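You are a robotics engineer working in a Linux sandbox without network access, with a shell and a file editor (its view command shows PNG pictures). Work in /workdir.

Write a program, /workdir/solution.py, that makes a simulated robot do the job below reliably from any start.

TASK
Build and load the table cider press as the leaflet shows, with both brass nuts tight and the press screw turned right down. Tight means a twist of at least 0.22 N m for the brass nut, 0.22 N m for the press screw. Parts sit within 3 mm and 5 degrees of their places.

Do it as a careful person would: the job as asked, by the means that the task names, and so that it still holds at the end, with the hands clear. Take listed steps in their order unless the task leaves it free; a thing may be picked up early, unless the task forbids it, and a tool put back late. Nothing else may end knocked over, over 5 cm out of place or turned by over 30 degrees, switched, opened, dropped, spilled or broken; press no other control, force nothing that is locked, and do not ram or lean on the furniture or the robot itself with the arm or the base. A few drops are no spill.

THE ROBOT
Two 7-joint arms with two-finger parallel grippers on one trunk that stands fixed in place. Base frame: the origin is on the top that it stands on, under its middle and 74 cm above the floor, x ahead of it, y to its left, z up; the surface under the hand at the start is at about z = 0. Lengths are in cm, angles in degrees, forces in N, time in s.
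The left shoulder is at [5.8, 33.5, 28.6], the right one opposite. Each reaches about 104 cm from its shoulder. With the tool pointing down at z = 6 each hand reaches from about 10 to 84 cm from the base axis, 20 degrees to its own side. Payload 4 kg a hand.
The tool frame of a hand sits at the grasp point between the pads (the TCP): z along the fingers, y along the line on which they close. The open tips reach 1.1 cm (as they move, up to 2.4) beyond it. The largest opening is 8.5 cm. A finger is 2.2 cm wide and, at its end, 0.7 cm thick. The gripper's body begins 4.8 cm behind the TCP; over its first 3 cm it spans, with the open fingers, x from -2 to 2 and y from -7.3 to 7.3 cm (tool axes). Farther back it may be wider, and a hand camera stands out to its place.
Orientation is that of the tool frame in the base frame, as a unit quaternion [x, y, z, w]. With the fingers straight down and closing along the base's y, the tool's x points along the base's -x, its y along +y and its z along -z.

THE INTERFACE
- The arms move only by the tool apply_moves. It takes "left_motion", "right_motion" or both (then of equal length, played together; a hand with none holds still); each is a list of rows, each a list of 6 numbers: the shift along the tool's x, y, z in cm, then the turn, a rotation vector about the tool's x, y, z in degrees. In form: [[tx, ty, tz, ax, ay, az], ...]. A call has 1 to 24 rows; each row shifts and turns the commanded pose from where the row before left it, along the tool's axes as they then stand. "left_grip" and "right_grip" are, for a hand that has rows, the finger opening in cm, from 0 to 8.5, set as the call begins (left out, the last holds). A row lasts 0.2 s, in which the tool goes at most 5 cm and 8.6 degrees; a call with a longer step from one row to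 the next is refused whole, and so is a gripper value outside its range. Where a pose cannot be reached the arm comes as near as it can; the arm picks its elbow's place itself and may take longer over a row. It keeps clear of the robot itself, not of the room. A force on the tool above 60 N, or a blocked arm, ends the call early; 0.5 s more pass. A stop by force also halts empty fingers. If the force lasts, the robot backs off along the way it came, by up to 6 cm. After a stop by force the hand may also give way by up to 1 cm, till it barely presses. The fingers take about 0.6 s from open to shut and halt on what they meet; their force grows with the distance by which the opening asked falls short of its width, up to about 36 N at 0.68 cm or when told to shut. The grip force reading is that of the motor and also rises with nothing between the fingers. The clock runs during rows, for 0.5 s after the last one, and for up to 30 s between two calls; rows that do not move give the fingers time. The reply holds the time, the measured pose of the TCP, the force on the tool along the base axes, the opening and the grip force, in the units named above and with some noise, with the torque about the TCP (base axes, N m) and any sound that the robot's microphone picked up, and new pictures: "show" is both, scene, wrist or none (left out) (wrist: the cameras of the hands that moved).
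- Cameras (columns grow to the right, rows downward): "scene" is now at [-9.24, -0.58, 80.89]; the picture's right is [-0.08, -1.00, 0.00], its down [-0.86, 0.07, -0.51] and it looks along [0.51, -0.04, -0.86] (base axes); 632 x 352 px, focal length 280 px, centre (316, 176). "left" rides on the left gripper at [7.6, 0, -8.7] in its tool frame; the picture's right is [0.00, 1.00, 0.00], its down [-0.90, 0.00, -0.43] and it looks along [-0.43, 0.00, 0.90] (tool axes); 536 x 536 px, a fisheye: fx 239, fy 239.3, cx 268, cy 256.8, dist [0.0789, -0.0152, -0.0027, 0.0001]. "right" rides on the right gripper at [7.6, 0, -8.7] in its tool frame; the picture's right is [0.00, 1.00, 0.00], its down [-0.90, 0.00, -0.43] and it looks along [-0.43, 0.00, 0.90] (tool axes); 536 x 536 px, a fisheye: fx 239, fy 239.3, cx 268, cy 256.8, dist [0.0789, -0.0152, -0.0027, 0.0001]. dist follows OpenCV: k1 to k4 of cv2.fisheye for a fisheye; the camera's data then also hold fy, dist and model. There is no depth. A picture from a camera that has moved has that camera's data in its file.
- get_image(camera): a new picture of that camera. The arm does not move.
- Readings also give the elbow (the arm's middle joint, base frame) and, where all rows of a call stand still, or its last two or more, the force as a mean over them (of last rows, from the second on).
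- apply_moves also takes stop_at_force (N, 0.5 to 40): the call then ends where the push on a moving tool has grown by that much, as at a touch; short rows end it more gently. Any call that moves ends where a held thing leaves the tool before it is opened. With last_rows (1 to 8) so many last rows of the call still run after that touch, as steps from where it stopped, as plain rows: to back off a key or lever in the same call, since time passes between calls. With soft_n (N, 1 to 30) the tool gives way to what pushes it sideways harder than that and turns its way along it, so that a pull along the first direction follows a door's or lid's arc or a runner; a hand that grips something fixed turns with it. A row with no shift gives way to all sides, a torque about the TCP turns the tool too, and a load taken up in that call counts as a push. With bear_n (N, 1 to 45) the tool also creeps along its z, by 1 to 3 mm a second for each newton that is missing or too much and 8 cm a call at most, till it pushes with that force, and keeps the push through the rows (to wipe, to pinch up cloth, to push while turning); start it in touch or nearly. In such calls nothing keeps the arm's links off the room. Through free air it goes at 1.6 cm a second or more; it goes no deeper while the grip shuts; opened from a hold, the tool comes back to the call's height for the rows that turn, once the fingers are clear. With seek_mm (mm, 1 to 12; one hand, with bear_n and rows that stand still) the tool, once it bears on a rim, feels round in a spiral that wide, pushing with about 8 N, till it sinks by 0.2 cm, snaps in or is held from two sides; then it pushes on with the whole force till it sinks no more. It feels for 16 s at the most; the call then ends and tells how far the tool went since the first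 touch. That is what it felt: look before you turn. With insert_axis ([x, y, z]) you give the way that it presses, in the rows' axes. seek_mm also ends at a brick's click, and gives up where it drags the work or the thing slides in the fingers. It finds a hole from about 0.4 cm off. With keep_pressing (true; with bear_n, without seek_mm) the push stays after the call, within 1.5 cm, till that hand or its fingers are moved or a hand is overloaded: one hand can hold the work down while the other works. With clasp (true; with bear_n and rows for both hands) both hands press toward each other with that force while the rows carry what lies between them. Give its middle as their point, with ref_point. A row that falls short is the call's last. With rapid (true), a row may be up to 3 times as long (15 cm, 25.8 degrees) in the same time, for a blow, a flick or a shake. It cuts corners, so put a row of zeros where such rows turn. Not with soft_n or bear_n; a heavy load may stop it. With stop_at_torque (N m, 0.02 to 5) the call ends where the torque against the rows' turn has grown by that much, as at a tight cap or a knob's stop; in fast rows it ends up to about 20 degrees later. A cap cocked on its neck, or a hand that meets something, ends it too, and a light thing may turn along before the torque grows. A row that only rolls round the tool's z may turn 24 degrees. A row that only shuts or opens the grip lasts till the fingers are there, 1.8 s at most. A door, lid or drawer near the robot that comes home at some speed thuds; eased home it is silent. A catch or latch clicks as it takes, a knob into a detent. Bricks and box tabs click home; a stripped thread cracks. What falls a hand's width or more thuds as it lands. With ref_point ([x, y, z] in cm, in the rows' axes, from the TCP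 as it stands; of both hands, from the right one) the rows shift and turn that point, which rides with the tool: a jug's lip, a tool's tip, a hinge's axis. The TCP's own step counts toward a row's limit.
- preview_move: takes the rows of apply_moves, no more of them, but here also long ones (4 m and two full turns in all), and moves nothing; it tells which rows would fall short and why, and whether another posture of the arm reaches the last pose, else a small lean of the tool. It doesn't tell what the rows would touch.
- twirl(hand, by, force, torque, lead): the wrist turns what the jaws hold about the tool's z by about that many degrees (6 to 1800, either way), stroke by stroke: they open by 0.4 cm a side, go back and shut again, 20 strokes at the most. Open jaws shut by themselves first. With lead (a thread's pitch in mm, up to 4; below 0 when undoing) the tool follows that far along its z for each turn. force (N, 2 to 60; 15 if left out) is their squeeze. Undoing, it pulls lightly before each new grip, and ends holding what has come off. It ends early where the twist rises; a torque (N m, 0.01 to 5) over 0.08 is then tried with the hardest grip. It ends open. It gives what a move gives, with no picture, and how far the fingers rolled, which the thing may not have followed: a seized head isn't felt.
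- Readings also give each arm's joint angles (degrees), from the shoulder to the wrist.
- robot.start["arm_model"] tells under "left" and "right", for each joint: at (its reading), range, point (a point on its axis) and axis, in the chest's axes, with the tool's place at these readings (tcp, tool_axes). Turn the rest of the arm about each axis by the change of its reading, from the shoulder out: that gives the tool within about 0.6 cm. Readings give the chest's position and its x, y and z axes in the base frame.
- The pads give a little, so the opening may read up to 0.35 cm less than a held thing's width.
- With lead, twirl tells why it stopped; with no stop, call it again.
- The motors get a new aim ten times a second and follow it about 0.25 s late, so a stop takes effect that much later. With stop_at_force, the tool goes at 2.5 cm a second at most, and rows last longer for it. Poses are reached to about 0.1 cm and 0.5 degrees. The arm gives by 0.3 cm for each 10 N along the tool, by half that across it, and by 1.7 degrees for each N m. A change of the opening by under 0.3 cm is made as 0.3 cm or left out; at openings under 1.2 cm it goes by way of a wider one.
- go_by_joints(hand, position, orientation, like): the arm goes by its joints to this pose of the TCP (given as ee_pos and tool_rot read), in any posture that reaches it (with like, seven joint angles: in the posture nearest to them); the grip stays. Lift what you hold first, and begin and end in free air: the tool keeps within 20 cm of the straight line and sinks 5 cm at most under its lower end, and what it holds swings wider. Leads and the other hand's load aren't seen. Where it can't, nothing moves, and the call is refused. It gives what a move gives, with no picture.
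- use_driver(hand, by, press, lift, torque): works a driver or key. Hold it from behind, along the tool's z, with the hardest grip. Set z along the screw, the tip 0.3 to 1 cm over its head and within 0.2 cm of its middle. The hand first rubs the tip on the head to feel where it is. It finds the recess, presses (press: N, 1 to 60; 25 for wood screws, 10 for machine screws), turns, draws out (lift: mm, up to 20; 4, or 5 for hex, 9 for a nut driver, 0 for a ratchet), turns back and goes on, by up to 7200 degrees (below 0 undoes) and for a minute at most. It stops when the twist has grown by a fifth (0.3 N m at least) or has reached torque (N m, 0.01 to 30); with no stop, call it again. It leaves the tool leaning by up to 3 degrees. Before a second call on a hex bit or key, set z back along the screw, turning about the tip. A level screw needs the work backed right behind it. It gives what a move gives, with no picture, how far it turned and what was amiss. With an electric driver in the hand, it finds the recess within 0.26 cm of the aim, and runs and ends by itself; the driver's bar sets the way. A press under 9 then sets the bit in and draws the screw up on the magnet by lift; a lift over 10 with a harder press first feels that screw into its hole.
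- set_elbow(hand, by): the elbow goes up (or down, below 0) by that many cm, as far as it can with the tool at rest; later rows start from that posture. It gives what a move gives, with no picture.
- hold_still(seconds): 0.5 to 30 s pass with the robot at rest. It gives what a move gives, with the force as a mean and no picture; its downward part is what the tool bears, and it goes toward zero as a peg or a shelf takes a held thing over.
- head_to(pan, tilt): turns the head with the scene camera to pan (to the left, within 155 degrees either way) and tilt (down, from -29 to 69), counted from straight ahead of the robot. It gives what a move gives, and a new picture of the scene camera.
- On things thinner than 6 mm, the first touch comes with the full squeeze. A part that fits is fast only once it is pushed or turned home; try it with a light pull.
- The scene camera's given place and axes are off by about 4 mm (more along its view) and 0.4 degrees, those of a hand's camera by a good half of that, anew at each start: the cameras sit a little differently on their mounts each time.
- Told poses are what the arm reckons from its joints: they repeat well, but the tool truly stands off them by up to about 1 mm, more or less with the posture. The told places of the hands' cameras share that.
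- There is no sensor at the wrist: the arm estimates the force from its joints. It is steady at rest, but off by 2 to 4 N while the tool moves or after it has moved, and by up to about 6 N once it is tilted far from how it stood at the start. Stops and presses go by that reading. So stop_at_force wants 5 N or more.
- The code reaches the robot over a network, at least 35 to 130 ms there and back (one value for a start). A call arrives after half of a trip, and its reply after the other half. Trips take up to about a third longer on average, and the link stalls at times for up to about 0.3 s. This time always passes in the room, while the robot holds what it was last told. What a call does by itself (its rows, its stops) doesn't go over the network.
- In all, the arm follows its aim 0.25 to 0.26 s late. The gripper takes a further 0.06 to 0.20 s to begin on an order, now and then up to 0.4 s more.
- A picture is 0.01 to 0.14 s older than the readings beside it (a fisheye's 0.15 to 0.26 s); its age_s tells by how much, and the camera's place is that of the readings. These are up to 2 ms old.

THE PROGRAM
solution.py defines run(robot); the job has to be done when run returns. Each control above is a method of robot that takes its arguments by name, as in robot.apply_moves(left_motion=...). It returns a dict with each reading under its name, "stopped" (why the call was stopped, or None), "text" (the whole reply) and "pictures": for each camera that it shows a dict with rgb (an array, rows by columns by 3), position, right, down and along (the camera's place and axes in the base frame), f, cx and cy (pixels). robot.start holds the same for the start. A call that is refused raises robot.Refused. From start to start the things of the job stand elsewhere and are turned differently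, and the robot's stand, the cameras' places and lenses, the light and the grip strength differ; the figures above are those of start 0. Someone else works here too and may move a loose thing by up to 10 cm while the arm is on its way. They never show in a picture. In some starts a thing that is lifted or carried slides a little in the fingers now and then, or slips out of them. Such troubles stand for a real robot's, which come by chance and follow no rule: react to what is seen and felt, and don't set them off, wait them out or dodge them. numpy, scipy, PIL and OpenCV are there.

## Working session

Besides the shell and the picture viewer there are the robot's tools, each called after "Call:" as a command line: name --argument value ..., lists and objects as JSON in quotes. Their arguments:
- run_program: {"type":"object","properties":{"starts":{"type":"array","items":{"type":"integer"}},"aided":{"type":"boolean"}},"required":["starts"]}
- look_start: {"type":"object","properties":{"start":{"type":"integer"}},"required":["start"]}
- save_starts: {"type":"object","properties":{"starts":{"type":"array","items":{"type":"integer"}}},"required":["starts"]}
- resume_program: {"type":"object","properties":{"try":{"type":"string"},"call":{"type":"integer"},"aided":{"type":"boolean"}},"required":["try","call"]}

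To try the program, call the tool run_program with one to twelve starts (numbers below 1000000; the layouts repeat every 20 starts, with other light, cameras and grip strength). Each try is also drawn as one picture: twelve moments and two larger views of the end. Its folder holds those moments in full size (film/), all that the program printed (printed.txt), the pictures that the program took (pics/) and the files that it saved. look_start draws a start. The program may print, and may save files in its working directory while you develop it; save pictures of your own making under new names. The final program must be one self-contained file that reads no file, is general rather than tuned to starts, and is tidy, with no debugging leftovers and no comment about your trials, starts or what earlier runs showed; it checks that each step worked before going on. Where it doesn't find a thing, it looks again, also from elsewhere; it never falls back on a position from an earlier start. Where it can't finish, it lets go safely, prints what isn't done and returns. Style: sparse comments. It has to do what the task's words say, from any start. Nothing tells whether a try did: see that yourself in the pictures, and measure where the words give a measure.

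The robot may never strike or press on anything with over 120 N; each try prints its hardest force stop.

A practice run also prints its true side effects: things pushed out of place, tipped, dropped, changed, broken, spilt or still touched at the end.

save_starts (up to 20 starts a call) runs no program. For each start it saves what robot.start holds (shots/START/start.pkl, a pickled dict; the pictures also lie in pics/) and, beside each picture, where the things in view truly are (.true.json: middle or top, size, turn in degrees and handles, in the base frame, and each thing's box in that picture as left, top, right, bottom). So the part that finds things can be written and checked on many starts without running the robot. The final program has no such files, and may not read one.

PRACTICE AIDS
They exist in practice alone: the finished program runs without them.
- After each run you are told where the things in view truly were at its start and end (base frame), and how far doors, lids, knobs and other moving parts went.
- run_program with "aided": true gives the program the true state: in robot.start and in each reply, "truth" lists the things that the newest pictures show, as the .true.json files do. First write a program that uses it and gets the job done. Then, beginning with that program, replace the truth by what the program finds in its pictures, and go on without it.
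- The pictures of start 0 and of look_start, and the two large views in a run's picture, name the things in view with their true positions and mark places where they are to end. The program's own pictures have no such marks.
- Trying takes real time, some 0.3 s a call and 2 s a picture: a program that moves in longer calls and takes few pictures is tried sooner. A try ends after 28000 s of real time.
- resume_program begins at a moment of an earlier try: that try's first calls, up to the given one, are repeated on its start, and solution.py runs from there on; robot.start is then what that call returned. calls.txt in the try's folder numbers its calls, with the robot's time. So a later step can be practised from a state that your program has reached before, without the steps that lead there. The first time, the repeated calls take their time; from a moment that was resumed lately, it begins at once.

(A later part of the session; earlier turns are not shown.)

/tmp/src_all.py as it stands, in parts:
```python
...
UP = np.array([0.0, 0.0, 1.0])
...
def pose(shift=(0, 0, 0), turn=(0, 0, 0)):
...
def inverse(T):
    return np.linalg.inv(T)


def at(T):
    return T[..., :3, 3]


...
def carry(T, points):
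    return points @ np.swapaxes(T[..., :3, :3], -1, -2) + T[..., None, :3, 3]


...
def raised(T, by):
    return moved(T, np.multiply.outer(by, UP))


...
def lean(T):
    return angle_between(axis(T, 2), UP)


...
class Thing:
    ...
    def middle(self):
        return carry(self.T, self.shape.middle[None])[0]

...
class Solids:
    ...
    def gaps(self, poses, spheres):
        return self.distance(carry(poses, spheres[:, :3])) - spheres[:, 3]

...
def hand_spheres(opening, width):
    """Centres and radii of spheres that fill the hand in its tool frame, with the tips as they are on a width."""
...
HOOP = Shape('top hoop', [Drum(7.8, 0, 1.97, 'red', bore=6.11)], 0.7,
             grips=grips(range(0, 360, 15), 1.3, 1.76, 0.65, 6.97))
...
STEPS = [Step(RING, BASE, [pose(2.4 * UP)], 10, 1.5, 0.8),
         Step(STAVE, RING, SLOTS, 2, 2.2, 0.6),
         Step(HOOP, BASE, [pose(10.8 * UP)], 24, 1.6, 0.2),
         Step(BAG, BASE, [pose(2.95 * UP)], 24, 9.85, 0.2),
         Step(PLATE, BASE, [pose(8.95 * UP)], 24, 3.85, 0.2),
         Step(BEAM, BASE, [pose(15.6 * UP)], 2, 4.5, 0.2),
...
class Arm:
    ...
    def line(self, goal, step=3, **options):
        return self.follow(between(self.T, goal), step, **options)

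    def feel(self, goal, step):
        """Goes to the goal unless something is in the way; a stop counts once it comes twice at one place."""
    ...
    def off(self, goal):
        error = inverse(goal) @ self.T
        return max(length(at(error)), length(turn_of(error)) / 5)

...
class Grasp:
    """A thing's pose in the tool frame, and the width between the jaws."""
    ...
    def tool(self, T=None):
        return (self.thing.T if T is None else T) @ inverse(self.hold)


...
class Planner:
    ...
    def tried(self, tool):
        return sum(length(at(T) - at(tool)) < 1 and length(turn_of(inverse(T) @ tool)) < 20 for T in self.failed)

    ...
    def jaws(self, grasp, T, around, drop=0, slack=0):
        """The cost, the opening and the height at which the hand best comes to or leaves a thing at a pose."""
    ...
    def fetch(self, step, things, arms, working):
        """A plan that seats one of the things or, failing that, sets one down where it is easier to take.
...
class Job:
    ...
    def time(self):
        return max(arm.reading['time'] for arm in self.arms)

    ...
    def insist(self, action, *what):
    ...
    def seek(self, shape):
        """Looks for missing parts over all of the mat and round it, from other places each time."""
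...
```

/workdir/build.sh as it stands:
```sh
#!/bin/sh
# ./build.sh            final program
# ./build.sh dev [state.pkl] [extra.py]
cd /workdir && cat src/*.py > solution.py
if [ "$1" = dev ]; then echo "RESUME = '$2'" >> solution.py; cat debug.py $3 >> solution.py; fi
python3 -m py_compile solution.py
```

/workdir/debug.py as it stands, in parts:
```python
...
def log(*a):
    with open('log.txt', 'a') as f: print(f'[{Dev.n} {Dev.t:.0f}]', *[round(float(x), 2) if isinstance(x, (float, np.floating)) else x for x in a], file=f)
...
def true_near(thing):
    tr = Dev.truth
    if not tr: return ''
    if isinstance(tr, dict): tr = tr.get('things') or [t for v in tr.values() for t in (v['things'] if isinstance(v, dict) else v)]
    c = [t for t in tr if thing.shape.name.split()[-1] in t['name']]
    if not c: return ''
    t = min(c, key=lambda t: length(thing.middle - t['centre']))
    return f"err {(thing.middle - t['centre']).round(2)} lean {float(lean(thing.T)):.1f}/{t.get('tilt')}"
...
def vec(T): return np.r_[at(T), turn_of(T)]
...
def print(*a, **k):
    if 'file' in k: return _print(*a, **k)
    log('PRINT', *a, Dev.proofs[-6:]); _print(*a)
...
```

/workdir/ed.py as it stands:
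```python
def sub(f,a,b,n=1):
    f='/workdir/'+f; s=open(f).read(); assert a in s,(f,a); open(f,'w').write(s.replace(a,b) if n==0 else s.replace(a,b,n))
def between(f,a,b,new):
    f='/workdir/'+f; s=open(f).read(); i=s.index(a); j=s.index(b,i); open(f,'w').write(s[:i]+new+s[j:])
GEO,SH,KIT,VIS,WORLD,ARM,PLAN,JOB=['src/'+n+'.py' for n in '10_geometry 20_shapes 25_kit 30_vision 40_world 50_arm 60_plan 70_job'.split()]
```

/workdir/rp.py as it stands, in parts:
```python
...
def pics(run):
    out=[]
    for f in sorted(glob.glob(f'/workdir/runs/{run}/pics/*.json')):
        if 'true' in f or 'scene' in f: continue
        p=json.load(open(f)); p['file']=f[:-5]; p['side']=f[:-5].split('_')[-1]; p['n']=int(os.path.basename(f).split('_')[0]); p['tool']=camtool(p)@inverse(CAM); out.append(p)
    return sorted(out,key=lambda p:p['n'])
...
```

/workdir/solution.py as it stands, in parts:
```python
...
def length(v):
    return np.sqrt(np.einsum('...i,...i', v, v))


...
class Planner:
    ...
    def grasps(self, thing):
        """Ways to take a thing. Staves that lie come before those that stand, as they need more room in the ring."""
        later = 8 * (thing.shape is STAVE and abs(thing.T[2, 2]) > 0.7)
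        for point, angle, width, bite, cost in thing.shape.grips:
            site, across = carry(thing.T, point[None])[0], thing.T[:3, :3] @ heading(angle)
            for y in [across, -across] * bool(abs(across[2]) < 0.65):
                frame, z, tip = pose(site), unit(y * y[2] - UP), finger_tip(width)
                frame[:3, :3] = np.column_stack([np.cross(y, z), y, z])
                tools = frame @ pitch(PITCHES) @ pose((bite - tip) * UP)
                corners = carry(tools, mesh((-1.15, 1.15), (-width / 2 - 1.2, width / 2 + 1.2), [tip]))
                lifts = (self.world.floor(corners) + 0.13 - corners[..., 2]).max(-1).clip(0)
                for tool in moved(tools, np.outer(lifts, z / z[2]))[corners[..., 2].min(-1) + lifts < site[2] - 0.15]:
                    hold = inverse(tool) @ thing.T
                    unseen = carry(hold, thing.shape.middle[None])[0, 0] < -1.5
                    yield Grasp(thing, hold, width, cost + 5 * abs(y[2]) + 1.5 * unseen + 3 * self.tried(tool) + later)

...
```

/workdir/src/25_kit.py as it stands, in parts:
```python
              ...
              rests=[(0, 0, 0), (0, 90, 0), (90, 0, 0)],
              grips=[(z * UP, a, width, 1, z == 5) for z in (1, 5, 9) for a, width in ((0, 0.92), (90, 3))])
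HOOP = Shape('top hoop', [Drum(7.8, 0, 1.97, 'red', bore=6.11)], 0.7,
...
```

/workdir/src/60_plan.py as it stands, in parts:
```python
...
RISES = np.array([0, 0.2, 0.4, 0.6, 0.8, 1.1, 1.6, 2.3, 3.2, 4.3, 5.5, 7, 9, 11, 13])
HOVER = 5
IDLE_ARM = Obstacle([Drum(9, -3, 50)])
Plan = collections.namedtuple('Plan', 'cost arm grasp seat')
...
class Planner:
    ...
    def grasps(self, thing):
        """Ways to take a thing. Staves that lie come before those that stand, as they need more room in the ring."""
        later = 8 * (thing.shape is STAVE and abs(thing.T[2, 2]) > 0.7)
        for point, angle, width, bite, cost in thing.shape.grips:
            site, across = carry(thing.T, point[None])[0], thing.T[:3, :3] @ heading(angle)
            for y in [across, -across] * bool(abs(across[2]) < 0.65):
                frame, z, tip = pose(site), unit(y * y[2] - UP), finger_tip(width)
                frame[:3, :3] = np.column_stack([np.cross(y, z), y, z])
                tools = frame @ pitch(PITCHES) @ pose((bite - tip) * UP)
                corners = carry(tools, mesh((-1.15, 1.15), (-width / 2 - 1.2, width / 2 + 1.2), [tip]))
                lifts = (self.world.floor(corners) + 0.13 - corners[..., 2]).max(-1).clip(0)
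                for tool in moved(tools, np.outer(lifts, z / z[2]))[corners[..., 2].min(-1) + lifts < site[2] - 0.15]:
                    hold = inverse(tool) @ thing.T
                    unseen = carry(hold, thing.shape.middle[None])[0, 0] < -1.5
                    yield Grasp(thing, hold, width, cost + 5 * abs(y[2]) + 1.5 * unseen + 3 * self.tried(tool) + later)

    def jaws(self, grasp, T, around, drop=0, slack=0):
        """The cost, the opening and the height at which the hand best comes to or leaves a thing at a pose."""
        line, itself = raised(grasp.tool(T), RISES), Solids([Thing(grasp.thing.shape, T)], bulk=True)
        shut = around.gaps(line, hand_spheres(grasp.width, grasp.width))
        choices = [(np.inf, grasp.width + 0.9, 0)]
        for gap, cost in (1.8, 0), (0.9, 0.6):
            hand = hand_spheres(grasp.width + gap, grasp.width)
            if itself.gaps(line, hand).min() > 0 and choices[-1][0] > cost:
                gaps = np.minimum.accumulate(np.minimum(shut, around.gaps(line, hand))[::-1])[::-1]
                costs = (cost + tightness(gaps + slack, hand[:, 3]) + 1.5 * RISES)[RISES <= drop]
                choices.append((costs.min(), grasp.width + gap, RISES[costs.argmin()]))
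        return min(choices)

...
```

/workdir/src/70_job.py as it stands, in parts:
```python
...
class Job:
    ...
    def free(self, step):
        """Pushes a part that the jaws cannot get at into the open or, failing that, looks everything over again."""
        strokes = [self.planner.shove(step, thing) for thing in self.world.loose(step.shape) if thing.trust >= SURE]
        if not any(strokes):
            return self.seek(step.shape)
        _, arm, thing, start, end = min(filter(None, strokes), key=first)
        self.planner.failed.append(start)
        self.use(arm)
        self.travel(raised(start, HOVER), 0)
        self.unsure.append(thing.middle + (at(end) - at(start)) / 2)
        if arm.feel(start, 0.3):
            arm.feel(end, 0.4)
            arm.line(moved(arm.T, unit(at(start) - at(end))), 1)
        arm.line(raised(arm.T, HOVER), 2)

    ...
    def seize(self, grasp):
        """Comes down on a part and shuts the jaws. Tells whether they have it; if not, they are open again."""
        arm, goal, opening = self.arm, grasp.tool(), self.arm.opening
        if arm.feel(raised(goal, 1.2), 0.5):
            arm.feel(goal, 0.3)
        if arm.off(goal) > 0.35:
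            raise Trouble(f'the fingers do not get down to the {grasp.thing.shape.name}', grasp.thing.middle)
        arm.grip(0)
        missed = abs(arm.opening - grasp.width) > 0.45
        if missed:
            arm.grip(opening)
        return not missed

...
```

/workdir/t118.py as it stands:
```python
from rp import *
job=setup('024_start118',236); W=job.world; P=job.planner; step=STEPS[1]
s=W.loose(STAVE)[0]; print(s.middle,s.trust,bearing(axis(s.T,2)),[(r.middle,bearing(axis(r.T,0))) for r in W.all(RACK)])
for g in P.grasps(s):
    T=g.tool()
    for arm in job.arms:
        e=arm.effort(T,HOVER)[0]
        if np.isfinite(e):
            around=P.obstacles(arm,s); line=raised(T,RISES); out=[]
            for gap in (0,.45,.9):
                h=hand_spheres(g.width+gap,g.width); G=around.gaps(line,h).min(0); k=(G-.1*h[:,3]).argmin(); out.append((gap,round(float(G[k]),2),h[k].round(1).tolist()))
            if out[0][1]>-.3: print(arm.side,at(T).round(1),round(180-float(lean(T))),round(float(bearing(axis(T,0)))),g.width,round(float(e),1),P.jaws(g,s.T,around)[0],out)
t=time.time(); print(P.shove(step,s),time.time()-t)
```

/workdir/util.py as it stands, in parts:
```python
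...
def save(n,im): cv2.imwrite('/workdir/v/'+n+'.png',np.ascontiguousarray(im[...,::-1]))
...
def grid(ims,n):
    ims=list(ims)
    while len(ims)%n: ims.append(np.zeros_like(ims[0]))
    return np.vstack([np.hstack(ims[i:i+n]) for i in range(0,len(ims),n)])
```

```bash
cd /workdir; export OMP_NUM_THREADS=1; python3 - <<'E'
from ed import *
sub(KIT,'''grips=[(z * UP, a, width, 1, z == 5) for z in (1, 5, 9) for a, width in ((0, 0.92), (90, 3))])''',
'''grips=[(z * UP, a, width, 1, cost) for z, cost in ((1, 0), (9, 0), (5, 1), (3, 2.5), (7, 2.5))
                     for a, width in ((0, 0.92), (90, 3))])''')
sub(JOB,'''            arm.feel(goal, 0.3)
        if arm.off(goal) > 0.35:
''','''            arm.feel(goal, 0.3)
        if arm.off(goal) > 0.35:
            arm.line(raised(arm.T, 0.3), 1, grip=grasp.width + 0.45)
            arm.feel(goal, 0.3)
        if arm.off(goal) > 0.35:
''')
sub(JOB,'''        """Comes down on a part and shuts the jaws. Tells whether they have it; if not, they are open again."""
''','''        """Comes down on a part, with narrower jaws if they touch on the way, and shuts them.
        Tells whether they have it; if not, they are open again."""
''')
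sub(PLAN,'''                    hold = inverse(tool) @ thing.T
                    unseen = carry(hold, thing.shape.middle[None])[0, 0] < -1.5
                    yield Grasp(thing, hold, width, cost + 5 * abs(y[2]) + 1.5 * unseen + 3 * self.tried(tool) + later)
''','''                    hold, tried = inverse(tool) @ thing.T, self.tried(tool)
                    unseen = carry(hold, thing.shape.middle[None])[0, 0] < -1.5
                    if tried < 2:
                        yield Grasp(thing, hold, width, cost + 5 * abs(y[2]) + 1.5 * unseen + 3 * tried + later)
''')
sub(JOB,'''        if not any(strokes):
            return self.seek(step.shape)
''','''        if not any(strokes):
            self.planner.failed = []
            return self.seek(step.shape)
''')
E
python3 t118.py | cut -c1-200; cat >> t118.py <<'E'
t=time.time(); p=P.fetch(step,[s],job.arms,job.arm); print(p.cost,p.arm.side,at(p.grasp.tool()),180-lean(p.grasp.tool()),p.seat.middle,lean(p.seat.T),time.time()-t)
E
python3 t118.py | tail -1; sed -i 's/    job.robot.get_image(camera=.scene.)$//; s/; self.robot.get_image(camera=.scene.)//' x26.py; cat > x26.py <<'E'

def experiment(job):
    job.true_up = lambda: None
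    job.insist(job.carry_out, STEPS[1])
    job.seek(HOOP); job.seek(HOOP)
_seize = Job.seize
def seize(self, grasp):
    log('seize goal', vec(grasp.tool()), 'opening', self.arm.opening, 'thing', grasp.thing.middle, true_near(grasp.thing))
    return _seize(self, grasp)
Job.seize = seize
E
./build.sh dev /workdir/runs/024_start118/state236.pkl x26.py
```

```text
[14.22 26.07  1.65] 0.7078207043136681 153.51406039659642 [(array([26.89, 19.74,  2.23]), np.float64(135.01295381830764)), (array([20.53, 13.37,  2.23]), np.float64(135.0176669151803))]
right [14.5 25.9  3.9] 12 -26 3 0.5 inf [(0, 0.2, [0.8, 1.9, 2.0, 0.4]), (0.45, 0.19, [0.5, -2.4, -0.1, 0.7]), (0.9, 0.06, [0.5, -2.6, -0.1, 0.7])]
right [14.7 25.8  4. ] 24 -26 3 1.0 inf [(0, 0.26, [0.5, -2.2, -0.1, 0.7]), (0.45, 0.11, [0.5, -2.4, -0.1, 0.7]), (0.9, -0.01, [0.5, -2.6, -0.1, 0.7])]
right [15.  25.7  3.9] 36 -26 3 1.4 inf [(0, 0.11, [0.5, -2.2, -0.1, 0.7]), (0.45, -0.05, [0.5, -2.4, -0.1, 0.7]), (0.9, -0.17, [0.5, -2.6, -0.1, 0.7])]
left [15.  25.7  3.9] 36 -26 3 1.4 inf [(0, 0.11, [0.5, -2.2, -0.1, 0.7]), (0.45, -0.05, [0.5, -2.4, -0.1, 0.7]), (0.9, -0.17, [0.5, -2.6, -0.1, 0.7])]
right [15.  25.7  3.9] 36 154 3 1.4 inf [(0, 0.11, [-0.5, 2.2, -0.1, 0.7]), (0.45, -0.05, [-0.5, 2.4, -0.1, 0.7]), (0.9, -0.17, [-0.5, 2.6, -0.1, 0.7])]
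right [15.1 25.6  3.8] 45 154 3 2.0 inf [(0, -0.02, [-0.5, 2.2, -0.1, 0.7]), (0.45, -0.2, [-0.5, 2.4, -0.1, 0.7]), (0.9, -0.34, [-0.5, 2.6, -0.1, 0.7])]
right [15.2 25.6  3.7] 52 154 3 2.5 inf [(0, -0.14, [-0.5, 3.2, -2.9, 2.0]), (0.45, -0.3, [-0.5, 2.4, -0.1, 0.7]), (0.9, -0.49, [-0.5, 2.6, -0.1, 0.7])]
right [16.  25.2  3.7] 0 -26 3 0.6 inf [(0, -0.06, [0.5, -2.2, -0.1, 0.7]), (0.45, -0.12, [0.5, -2.4, -0.1, 0.7]), (0.9, -0.35, [0.8, -2.3, 1.4, 0.4])]
right [16.3 25.   3.9] 12 -26 3 0.5 inf [(0, -0.02, [0.5, -2.2, -0.1, 0.7]), (0.45, -0.17, [0.8, -2.1, 0.8, 0.4]), (0.9, -0.39, [0.8, -2.3, 0.8, 0.4])]
right [16.5 24.9  4. ] 24 -26 3 1.0 inf [(0, -0.07, [0.5, -2.2, -0.1, 0.7]), (0.45, -0.2, [0.8, -2.1, 0.8, 0.4]), (0.9, -0.41, [0.8, -2.3, 0.8, 0.4])]
left [16.5 24.9  4. ] 24 -26 3 2.0 inf [(0, -0.07, [0.5, -2.2, -0.1, 0.7]), (0.45, -0.2, [0.8, -2.1, 0.8, 0.4]), (0.9, -0.41, [0.8, -2.3, 0.8, 0.4])]
right [16.7 24.8  3.9] 36 -26 3 1.4 inf [(0, -0.22, [0.5, -2.2, -0.1, 0.7]), (0.45, -0.22, [0.5, -2.4, -0.1, 0.7]), (0.9, -0.42, [0.8, -2.3, 0.8, 0.4])]
left [16.7 24.8  3.9] 36 -26 3 1.4 inf [(0, -0.22, [0.5, -2.2, -0.1, 0.7]), (0.45, -0.22, [0.5, -2.4, -0.1, 0.7]), (0.9, -0.42, [0.8, -2.3, 0.8, 0.4])]
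right [16.5 24.9  4. ] 24 154 3 1.0 inf [(0, -0.16, [8.3, 0.0, -10.0, 3.2]), (0.45, -0.16, [8.3, 0.0, -10.0, 3.2]), (0.9, -0.16, [8.3, 0.0, -10.0, 3.2])]
right [16.7 24.8  3.9] 36 154 3 1.4 inf [(0, -0.22, [-0.5, 2.2, -0.1, 0.7]), (0.45, -0.22, [-0.5, 2.4, -0.1, 0.7]), (0.9, -0.42, [-0.8, 2.3, 0.8, 0.4])]
right [12.7 26.8  3.9] 12 -26 3 0.7 inf [(0, -0.28, [0.0, 0.0, -11.0, 4.8]), (0.45, -0.28, [0.0, 0.0, -11.0, 4.8]), (0.9, -0.28, [0.0, 0.0, -11.0, 4.8])]
right [12.9 26.7  4. ] 24 -26 3 1.0 inf [(0, 0.25, [0.8, 1.9, 2.0, 0.4]), (0.45, 0.16, [0.5, 2.4, -0.1, 0.7]), (0.9, 0.03, [0.5, 2.6, -0.1, 0.7])]
right [13.2 26.6  3.9] 36 -26 3 1.4 inf [(0, 0.29, [0.5, 2.2, -0.1, 0.7]), (0.45, 0.11, [0.5, 2.4, -0.1, 0.7]), (0.9, -0.05, [0.5, 2.6, -0.1, 0.7])]
left [13.2 26.6  3.9] 36 -26 3 2.0 inf [(0, 0.29, [0.5, 2.2, -0.1, 0.7]), (0.45, 0.11, [0.5, 2.4, -0.1, 0.7]), (0.9, -0.05, [0.5, 2.6, -0.1, 0.7])]
right [13.3 26.5  3.8] 45 154 3 2.0 inf [(0, 0.29, [-0.5, 3.2, -2.9, 2.0]), (0.45, 0.06, [-0.5, -2.4, -0.1, 0.7]), (0.9, -0.13, [-0.5, -2.6, -0.1, 0.7])]
right [13.4 26.5  3.7] 52 154 3 2.4 inf [(0, -0.14, [-0.5, 3.2, -2.9, 2.0]), (0.45, -0.14, [-0.5, 3.4, -2.9, 2.0]), (0.9, -0.14, [-0.5, 3.6, -2.9, 2.0])]
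None 1.0802288055419922
None 1.0926015377044678
Traceback (most recent call last):
  File "/workdir/t118.py", line 14, in <module>
    t=time.time(); p=P.fetch(step,[s],job.arms,job.arm); print(p.cost,p.arm.side,at(p.grasp.tool()),180-lean(p.grasp.tool()),p.seat.middle,lean(p.seat.T),time.time()-t)
                                                               ^^^^^^
AttributeError: 'NoneType' object has no attribute 'cost'
```

```bash
cd /workdir; export OMP_NUM_THREADS=1; python3 - <<'E'
from ed import *
sub(PLAN,'''        """The cost, the opening and the height at which the hand best comes to or leaves a thing at a pose."""
''','''        """The cost, the opening and the height at which the hand best comes to or leaves a thing at a pose.
        The narrowest opening is only for taking it."""
''')
sub(PLAN,'''        for gap, cost in (1.8, 0), (0.9, 0.6):
            hand = hand_spheres(grasp.width + gap, grasp.width)
            if itself.gaps(line, hand).min() > 0 and choices[-1][0] > cost:
''','''        for gap, cost in [(1.8, 0), (0.9, 0.6)] + [(NARROW, 3)] * (not drop):
            hand = hand_spheres(grasp.width + gap, grasp.width)
            if min(choices)[0] > cost and itself.gaps(line, hand).min() > 0:
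''')
sub(PLAN,'''HOVER = 5
''','''HOVER, NARROW = 5, 0.45
''')
sub(JOB,"grip=grasp.width + 0.45)","grip=grasp.width + NARROW)")
E
python3 t118.py | cut -c1-60 | grep -v " inf "; python3 t118.py | tail -1; ./build.sh dev /workdir/runs/024_start118/state236.pkl x26.py
```

```text
[14.22 26.07  1.65] 0.7078207043136681 153.51406039659642 [(
right [14.5 25.9  3.9] 12 -26 3 0.5 4.7608054976539025 [(0, 
right [14.7 25.8  4. ] 24 -26 3 1.0 4.433662177470039 [(0, 0
right [12.9 26.7  4. ] 24 -26 3 1.0 4.087227540851086 [(0, 0
right [13.2 26.6  3.9] 36 -26 3 1.4 4.411087826072908 [(0, 0
left [13.2 26.6  3.9] 36 -26 3 2.0 4.411087826072908 [(0, 0.
None 25.60240077972412
13.320928037646475 left [13.17 26.59  3.94] 36.0 [ 62.6  -26
13.320928037646475 left [13.17 26.59  3.94] 36.0 [ 62.6  -26.55   6.2 ] 180.0 0.6900086402893066
```

Call:
resume_program --try "024_start118" --call 236

```text
start 118: the program ran to its end; ended at 758 s after 158 calls; force stops 0; side effects: none; picture: runs/027_start118/film.png
truly, at the start (base frame, cm): slotted foot ring middle [60.8, -24.0, 2.3], turned 135.0 degrees; press stave middle [14.1, 26.1, 1.7], turned -33.0 degrees; press stave middle [36.8, 34.8, 6.2], turned 13.0 degrees; press stave middle [33.6, 25.8, 6.2], turned 141.0 degrees; press stave middle [29.1, 24.2, 6.2], turned 26.0 degrees; press stave middle [18.8, 21.1, 6.2], turned -144.0 degrees; press stave middle [34.4, 21.4, 6.2], turned -38.0 degrees; press stave middle [50.3, 21.9, 6.2], turned -65.0 degrees; press stave middle [20.5, 13.4, 6.2], turned -135.0 degrees; press stave middle [20.9, 17.3, 6.2], turned 89.0 degrees; press stave middle [12.7, 16.1, 6.2], turned 27.0 degrees; top hoop middle [86.3, -26.9, 2.2], turned 14.0 degrees; apple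 pulp bag middle [75.2, -10.2, 5.2], turned -41.0 degrees; pressing plate middle [73.1, -42.5, 3.2], turned -132.0 degrees; cross beam middle [58.3, 7.4, 2.2], turned 135.0 degrees; washer middle [28.6, 37.1, 2.2], turned 135.0 degrees
truly, at the end (base frame, cm): slotted foot ring middle [46.3, -4.6, 4.7], turned 172.0 degrees; press stave middle [43.3, -10.6, 8.6], turned -116.0 degrees; press stave middle [52.8, -5.6, 8.6], turned -8.0 degrees; press stave middle [45.2, 1.9, 8.6], turned 100.0 degrees; press stave middle [52.2, -1.6, 8.6], turned 28.0 degrees; press stave middle [49.2, 1.3, 8.6], turned -117.0 degrees; press stave middle [51.0, -9.2, 8.6], turned -44.0 degrees; press stave middle [47.4, -11.2, 8.6], turned -80.0 degrees; press stave middle [40.4, -7.7, 8.6], turned -153.0 degrees; press stave middle [41.6, 0.0, 8.6], turned -44.0 degrees; press stave middle [39.8, -3.7, 8.6], turned -8.0 degrees; top hoop middle [86.3, -26.9, 2.2], turned 14.0 degrees; apple pulp bag middle [75.2, -10.2, 5.2], turned -41.0 degrees; pressing plate middle [73.1, -42.5, 3.2], turned -132.0 degrees; cross beam middle [58.3, 7.4, 2.2], turned 135.0 degrees; washer middle [28.6, 37.1, 2.2], turned 135.0 degrees
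Trying again: the fingers do not get down to the stave
```

```bash
cd /workdir; cut -c1-250 runs/027_start118/log.txt | head -60
```

```text
[236 0] BRING stave
[236 0]  plan left 13.21 [14.22 26.07  1.65] w 3 tilt 36.0 54.0 to [ 62.6  -26.55   6.2 ] SPOT
[238 459]  confirm [ 0.07 -0.07  0.  ] [('stave', 0.77)] 
[238 459]  plan left 12.93 [14.29 26.    1.65] w 3 tilt 36.0 54.0 to [ 62.6  -26.55   6.2 ] SPOT
[240 462]  confirm [-0.01 -0.02  0.  ] [('stave', 0.75)] 
[240 462] seize goal [  13.23   26.51    3.94 -159.55   37.48   51.84] opening 3.52 thing [14.28 25.98  1.65] 
[242 466]    call apply_moves {'stop_at_force': 6.5} [13.16 26.51  4.7 ] F [-1.6, -1.3, 0.9] T [0.22, 0.11, 0.0] o 3.52 j7 -11.8 stopped in row 4 (left hand): the force on the tool changed by as much []
[243 467]    call apply_moves {'stop_at_force': 6.5} [13.16 26.54  4.67] F [-1.5, -1.0, -1.5] T [0.42, 0.1, -0.03] o 3.48 j7 -11.8 stopped in row 3 (left hand): the force on the tool changed by as much []
[245 469]    call apply_moves {'stop_at_force': 6.5} [13.14 26.55  4.63] F [2.2, -0.3, 0.2] T [0.23, 0.65, 0.16] o 3.48 j7 -11.8 stopped in row 4 (left hand): the force on the tool changed by as much []
[246 470]    call apply_moves {'stop_at_force': 6.5} [13.11 26.61  4.55] F [-0.6, 0.0, -1.7] T [0.18, 0.56, 0.06] o 3.52 j7 -12.2 stopped in row 3 (left hand): the force on the tool changed by as much []
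[246 470] PRINT Trying again: the fingers do not get down to the stave [('stave', 0.75)]
[255 486] REVIEW (array([14.28, 25.98]), 22) missing [] top hoop [ 86.2 -26.9   2.2] 0.89 ; pulp bag [ 75.1 -10.3   5.1] 0.77 ; pressing plate [ 73.1 -42.6   3.1] 0.65 ; beam [58.3  7.4  2.2] 0.94 ; stave [14.2 26.1  1.7] 0.58 ; brass nut [29.  30.7 
[255 486] BRING stave
[255 486]  plan right 49.61 [14.2  26.09  1.65] w 3 tilt 12.0 12.0 to [ 62.6  -26.55   1.65] SPOT
[258 508]  confirm [-0.01 -0.04  0.  ] [('stave', 0.83)] 
[258 508]  plan right 46.44 [14.19 26.06  1.65] w 3 tilt 12.0 12.0 to [ 62.6  -26.55   1.65] SPOT
[260 520]  confirm [-0.1   0.04  0.  ] [('stave', 0.77)] 
[260 520] seize goal [  14.35   25.97    3.91 -171.71   40.17   18.05] opening 3.92 thing [14.09 26.09  1.65] 
[262 523]    call apply_moves {'stop_at_force': 6.5} [14.39 26.05  4.83] F [1.7, -1.0, 0.1] T [0.24, 0.11, -0.02] o 3.88 j7 -106.0 stopped in row 3 (right hand): the force on the tool changed by as muc []
[263 524]    call apply_moves {'stop_at_force': 6.5} [14.38 26.05  4.84] F [0.3, -0.9, 0.5] T [0.2, -0.05, -0.08] o 3.88 j7 -106.3 stopped in row 4 (right hand): the force on the tool changed by as muc []
[267 530]  picked 3.0
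[270 541]  sight hold [-0. -0.  0.] [ 0.  0. -0.] seat [0. 0. 0.] [0.65, 0.62, 0.35, 0.33, 0.26] 
[273 545]  sight hold [ 0. -0. -0.] [0. 0. 0.] seat [0. 0. 0.] [0.65, 0.53, 0.41, 0.38, 0.3] 
[276 548]  release at [-0.02  0.06 -0.02] F [0.1, 0.0, 2.4]
[279 551]  seated [-0.06 -0.    0.01] [('stave', 0.58)] 
[279 551]  plan right 4.89 [ 62.54 -26.55   1.66] w 3 tilt 36.0 54.22 to [ 62.6  -26.55   6.2 ] SPOT
[281 556]  confirm [-0.02  0.22  0.  ] [('stave', 0.8)] 
[281 556]  plan right 4.8 [ 62.52 -26.33   1.66] w 3 tilt 36.0 54.22 to [ 62.6  -26.55   6.2 ] SPOT
[283 559]  confirm [ 0.01 -0.04  0.  ] [('stave', 0.88)] 
[283 559] seize goal [  62.55  -21.55    3.95  106.61 -106.54   34.41] opening 4.8 thing [ 62.53 -26.37   1.66] 
[287 566]  picked 3.0
[290 573]  sight hold [0. 0. 0.] [ 0.45 -0.    0.32] seat [0. 0. 0.] [0.6, 0.76, 0.9, 0.2, 0.2, 0.83, 0.82, 0.2, 0.17, 0.63, 0.67, 0.53, 0.48, 0.62, 0.53, 0.48, 0.44, 0.58, 0.52, 0.48, 0.47] 
[293 577]  sight hold [-0. -0. -0.] [0. 0. 0.] seat [0. 0. 0.] [0.93, 0.29, 0.58, 0.43, 0.24, 0.32, 0.49, 0.56, 0.26, 0.26, 0.28, 0.21, 0.14, 0.58, 0.46, 0.47, 0.48, 0.61, 0.51, 0.44, 0.14] 
[296 580]  release at [-0.01 -0.04 -0.16] F [-1.2, 0.3, 2.0]
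[299 583]  seated [ 0.09  0.18 -0.01] [('stave', 0.69)] 
[299 583]  plan right 8.49 [ 62.69 -26.38   6.19] w 0.92 tilt 0.67 0.17 to [ 43.48 -10.56   8.6 ] 
[301 588]  confirm [-0.05 -0.34  0.  ] [('stave', 0.59)] 
[301 588]  plan right 8.33 [ 62.64 -26.72   6.19] w 0.92 tilt 0.67 0.17 to [ 43.48 -10.56   8.6 ] 
[303 591]  confirm [0.01 0.07 0.  ] [('stave', 0.77)] 
[303 591] seize goal [ 62.66 -26.58  11.67 179.33   1.33   0.01] opening 2.72 thing [ 62.65 -26.65   6.19] 
[307 597]  picked 0.92
[309 602]  sight hold [0. 0. 0.] [0. 0. 0.] seat [-0.18 -0.03 -0.  ] [0.47, 0.46, 0.32, 0.46, 0.54, 0.74] 
[312 608]  sight hold [ 0. -0. -0.] [ 0.  0. -0.] seat [-0.03  0.   -0.  ] [0.42, 0.39, 0.33, 0.32, 0.46, 0.79] 
[315 612]  release at [-0.    0.08  0.  ] F [-0.1, 0.4, 2.9]
[318 616]  seated [ 0.   -0.01 -0.  ] [('stave', 0.8)] 
[326 632]    call set_elbow {'by': 20} [18.68 14.25 21.25] F [0.6, -0.2, 0.1] T [-0.07, 0.13, 0.03] o 2.72 j7 34.0  ['right hand out of reach, approached as far as the arm can: row 1']
[357 692] REVIEW (array([48, -2]), 58) missing [] top hoop [ 86.2 -26.9   2.2] 0.89 ; pulp bag [ 75.1 -10.3   5.2] 0.77 ; pressing plate [ 73.1 -42.5   3.1] 0.65 ; beam [58.3  7.4  2.2] 0.94 ; brass nut [29.  30.7  2.1] 0.75 ; brass nut [45.  25.9  2
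[394 758] REVIEW (array([48, -2]), 58) missing [] top hoop [ 86.2 -26.9   2.2] 0.89 ; pulp bag [ 75.1 -10.3   5.2] 0.77 ; pressing plate [ 73.  -42.5   3.1] 0.65 ; beam [58.4  7.4  2.2] 0.94 ; brass nut [29.1 30.7  2.1] 0.75 ; brass nut [45.1 26.   2
```

```bash
cd /workdir; export OMP_NUM_THREADS=1; ./build.sh; grep -c "dev only" solution.py; awk 'length>120' solution.py | wc -l; python3 - <<'E'
from dev import *
from PIL import Image
ims=[]
for s in (112,113,114,115,116,117,119,120,121,122,126):
    f=sorted(glob.glob(f'runs/024_start{s}/film/*.png'))[-1]; im=np.array(Image.open(f).convert('RGB'))
    h,w=im.shape[:2]; c=im[int(.12*h):int(.72*h),int(.33*w):int(.67*w)]; c=cv2.resize(c,(400,400),interpolation=cv2.INTER_CUBIC)
    cv2.putText(c,str(s),(5,25),0,.8,(0,255,255),2); ims.append(c)
ims.append(ims[0]*0)
save('a',grid(ims,4)); print(im.shape)
from rp import *
ims=[]
for s in (112,113,114,115,116,117,119,120,121,122,126):
    p=pics(f'024_start{s}')[-1]; c=cv2.resize(np.array(Image.open(p['file']+'.png').convert('RGB')),(400,400),interpolation=cv2.INTER_AREA)
    cv2.putText(c,f"{s} z{at(p['tool'])[2]:.1f}",(5,25),0,.8,(0,255,255),2); ims.append(c)
ims.append(ims[0]*0)
save('b',grid(ims,4))
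E
```

```text
0
0
(400, 640, 3)
```

View /workdir/v/a.png

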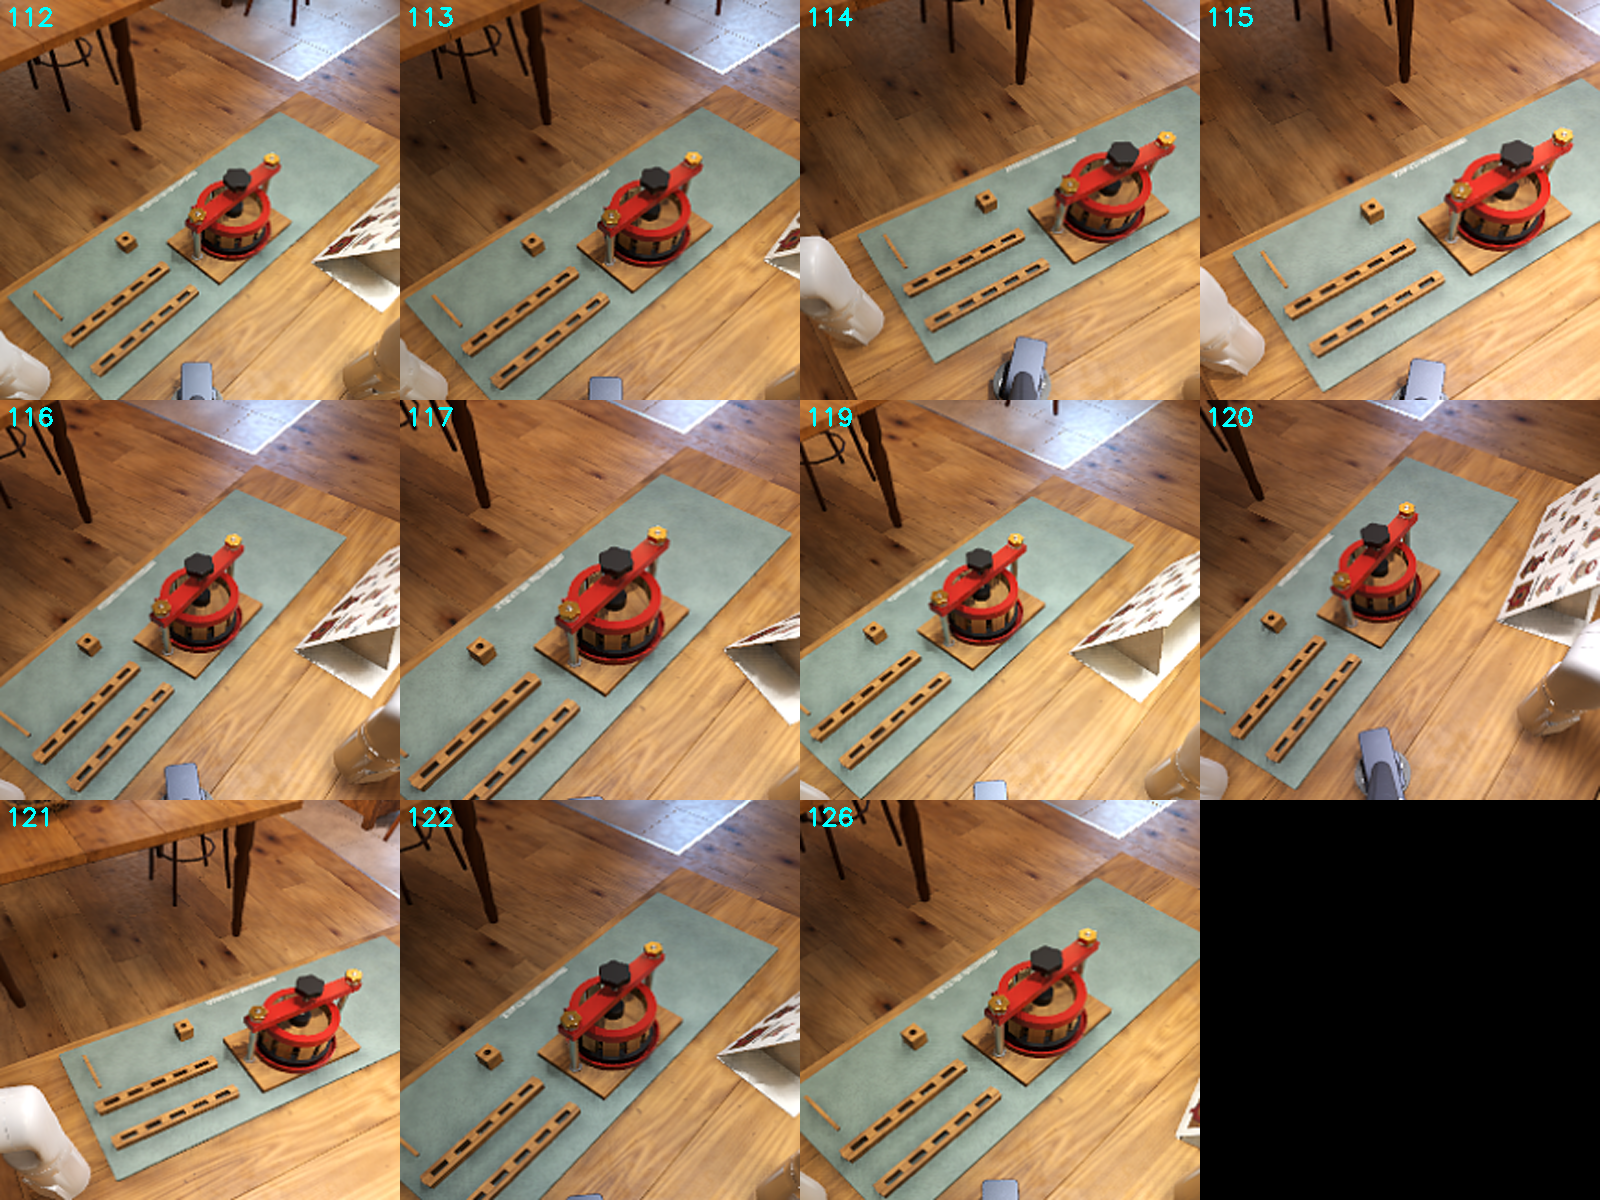

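View /workdir/v/b.png

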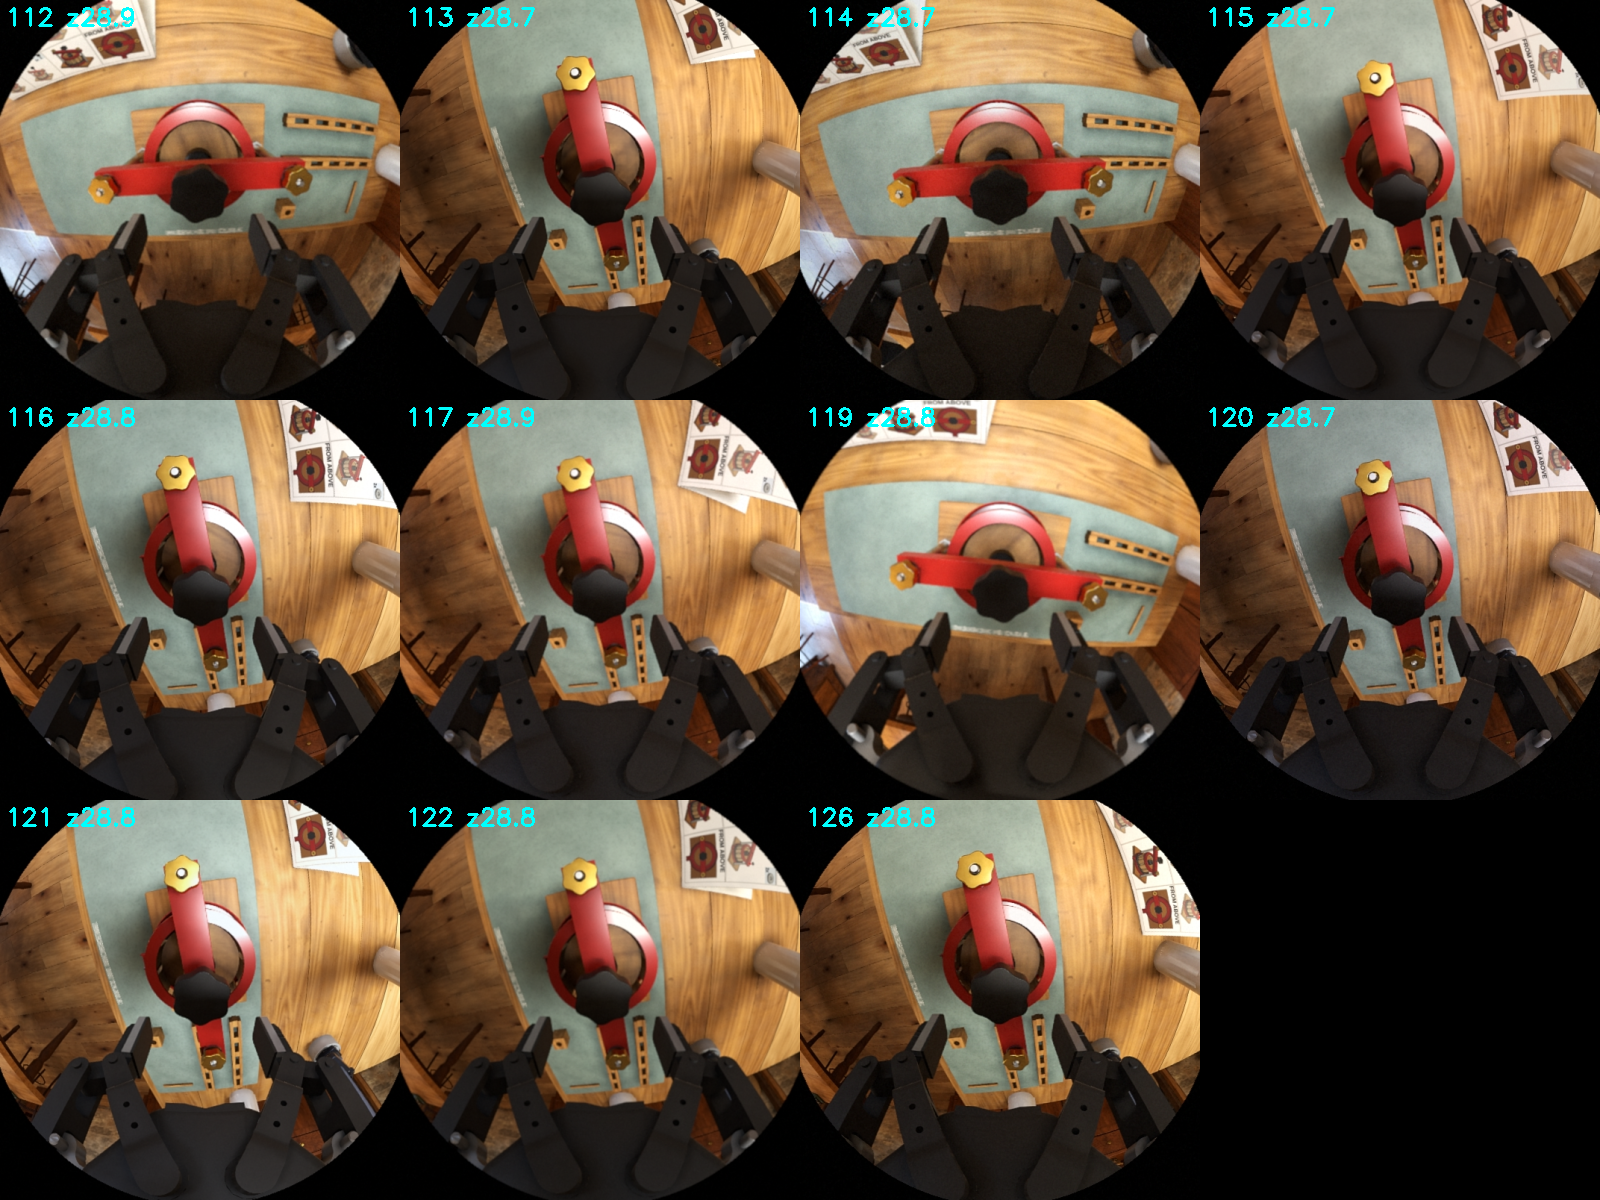

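```bash
cd /workdir; export OMP_NUM_THREADS=1; python3 - <<'E'
from ed import *
sub(PLAN,'''                    hold, tried = inverse(tool) @ thing.T, self.tried(tool)
                    unseen = carry(hold, thing.shape.middle[None])[0, 0] < -1.5
                    if tried < 2:
                        yield Grasp(thing, hold, width, cost + 5 * abs(y[2]) + 1.5 * unseen + 3 * tried + later)
''','''                    hold = inverse(tool) @ thing.T
                    unseen = carry(hold, thing.shape.middle[None])[0, 0] < -1.5
                    yield Grasp(thing, hold, width, cost + 5 * abs(y[2]) + 1.5 * unseen + 3 * self.tried(tool) + later)
''')
sub(PLAN,'''            for y in [across, -across] * bool(abs(across[2]) < 0.65):
''','''            setbacks = sum(length(at(T) - site) < 3 for T in self.failed)
            for y in [across, -across] * bool(abs(across[2]) < 0.65 and setbacks < 4):
''')
E
./build.sh; awk 'length>120' solution.py | wc -l; (for k in 20 22 24 26 28; do NUT=1 python3 mock.py $k q; done > /tmp/m1.txt 2>&1 & for k in 21 23 27 30 34; do NUT=1 python3 mock.py $k q; done > /tmp/m2.txt 2>&1; wait); cut -c1-150 /tmp/m1.txt /tmp/m2.txt | grep -v draggable; python3 t118.py | tail -1; diff old/solution024.py solution.py
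```

```text
0
20
   s nut r c20.2 w3.35 tilt 36>54 SPOT t1.3 [ 51. -16.  20.]
   s nut l c22.1 w3.35 tilt 36>54 SPOT t0.5 [31. 14.  2.]
   sim 784 cpu 25 calls 444
22
   s nut r c20.1 w3.35 tilt 36>54 SPOT t1.3 [ 51. -16.  20.]
   s nut r c21.3 w3.35 tilt 45>45 SPOT t1.2 [35. 25.  2.]
   sim 782 cpu 23 calls 442
24
   s nut r c20.1 w3.35 tilt 36>54 SPOT t1.3 [ 50. -16.  20.]
   s nut r c20.6 w3.35 tilt 36>54 SPOT t0.8 [28. 27.  2.]
   sim 784 cpu 25 calls 445
26
   s nut r c20.3 w3.35 tilt 36>54 SPOT t1.4 [ 50. -16.  20.]
   s nut r c20.7 w3.35 tilt 36>54 SPOT t0.7 [24. 25.  2.]
   sim 775 cpu 23 calls 441
28
   s nut r c20.3 w3.35 tilt 36>54 SPOT t1.4 [ 51. -16.  20.]
   s nut l c21.6 w3.35 tilt 45>45 SPOT t2.3 [27. 30.  2.]
   sim 763 cpu 24 calls 438
21
   s nut l c20.8 w3.35 tilt 45>45 SPOT t4.7 [42.  7. 20.]
   s nut r c20.9 w3.35 tilt 45>45 SPOT t0.6 [38. 29.  2.]
   sim 788 cpu 25 calls 443
23
   stave r c12.6 w3 tilt 12>12 SPOT t0.8 [12. 22.  6.]
   s nut r c20.4 w3.35 tilt 36>54 SPOT t1.5 [35. -0. 20.]
   s nut l c22.0 w3.35 tilt 36>54 SPOT t0.5 [31. 14.  2.]
   sim 808 cpu 24 calls 461
27
   stave r c20.5 w3 tilt 24>24 SPOT t4.7 [ 18. -12.   0.]
   slow route 2.6
   slow route 3.5
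   s nut r c20.4 w3.35 tilt 36>54 SPOT t1.5 [35. -0. 20.]
   s nut l c21.6 w3.35 tilt 36>54 SPOT t0.5 [26. 19.  2.]
   sim 822 cpu 38 calls 463
30
   s nut l c20.3 w3.35 tilt 45>45 SPOT t1.9 [58. -9. 20.]
   s nut r c20.4 w3.35 tilt 45>45 SPOT t1.1 [41. 33.  2.]
   sim 808 cpu 24 calls 448
34
   stave r c12.2 w3 tilt 24>24 SPOT t0.5 [ 5. 15.  6.]
   s nut r c20.2 w3.35 tilt 36>54 SPOT t1.4 [ 50. -16.  20.]
   s nut r c20.7 w3.35 tilt 36>54 SPOT t0.8 [28. 30.  2.]
   sim 797 cpu 25 calls 459
13.320928037646475 left [13.17 26.59  3.94] 36.0 [ 62.6  -26.55   6.2 ] 180.0 0.678382158279419
373c373,374
<               grips=[(z * UP, a, width, 1, z == 5) for z in (1, 5, 9) for a, width in ((0, 0.92), (90, 3))])
---
>               grips=[(z * UP, a, width, 1, cost) for z, cost in ((1, 0), (9, 0), (5, 1), (3, 2.5), (7, 2.5))
>                      for a, width in ((0, 0.92), (90, 3))])
984c985
<         """Puts walls round the large white sheet, as it shows on the table."""
---
>         """Puts walls round and across the large white sheet, as it shows on the table."""
996c997,999
<             for a, b in zip(corners, np.roll(corners, 1, 0)):
---
>             rows, columns = np.nonzero(cv2.fillConvexPoly(0 * mask, cv2.convexHull(outline), 1))
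>             bars = [plan.place(np.column_stack([columns, rows])[rows == row][[0, -1]]) for row in np.unique(rows)[4::8]]
>             for a, b in [*zip(corners, np.roll(corners, 1, 0)), *bars]:
1186c1189
< HOVER = 5
---
> HOVER, NARROW = 5, 0.45
1267c1270,1271
<             for y in [across, -across] * bool(abs(across[2]) < 0.65):
---
>             setbacks = sum(length(at(T) - site) < 3 for T in self.failed)
>             for y in [across, -across] * bool(abs(across[2]) < 0.65 and setbacks < 4):
1279c1283,1284
<         """The cost, the opening and the height at which the hand best comes to or leaves a thing at a pose."""
---
>         """The cost, the opening and the height at which the hand best comes to or leaves a thing at a pose.
>         The narrowest opening is only for taking it."""
1283c1288
<         for gap, cost in (1.8, 0), (0.9, 0.6):
---
>         for gap, cost in [(1.8, 0), (0.9, 0.6)] + [(NARROW, 3)] * (not drop):
1285c1290
<             if itself.gaps(line, hand).min() > 0 and choices[-1][0] > cost:
---
>             if min(choices)[0] > cost and itself.gaps(line, hand).min() > 0:
1391c1396
<             if around.gaps(poses[i], arm.spheres(8.5)).min() > 2:
---
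>             if around.gaps(poses[i], arm.spheres(8.5)).min() > 2 and not self.tried(poses[i]):
1545c1550,1553
<                 raise Trouble('the hand met something on its way', at(arm.T))
---
>                 place = at(arm.T)
>                 self.planner.failed.append(goal)
>                 arm.line(path[max(length(at(path) - place).argmin() - 5, 0)], 1.5)
>                 raise Trouble('the hand met something on its way', place)
1655a1664
>             self.planner.failed = []
1688c1697,1698
<         """Comes down on a part and shuts the jaws. Tells whether they have it; if not, they are open again."""
---
>         """Comes down on a part, with narrower jaws if they touch on the way, and shuts them.
>         Tells whether they have it; if not, they are open again."""
1690a1701,1703
>             arm.feel(goal, 0.3)
>         if arm.off(goal) > 0.35:
>             arm.line(raised(arm.T, 0.3), 1, grip=grasp.width + NARROW)
```

```bash
cd /workdir; ./build.sh; cp -r src old/src028; cp solution.py old/solution028.py; grep -c "dev only" solution.py
```

```text
0
```

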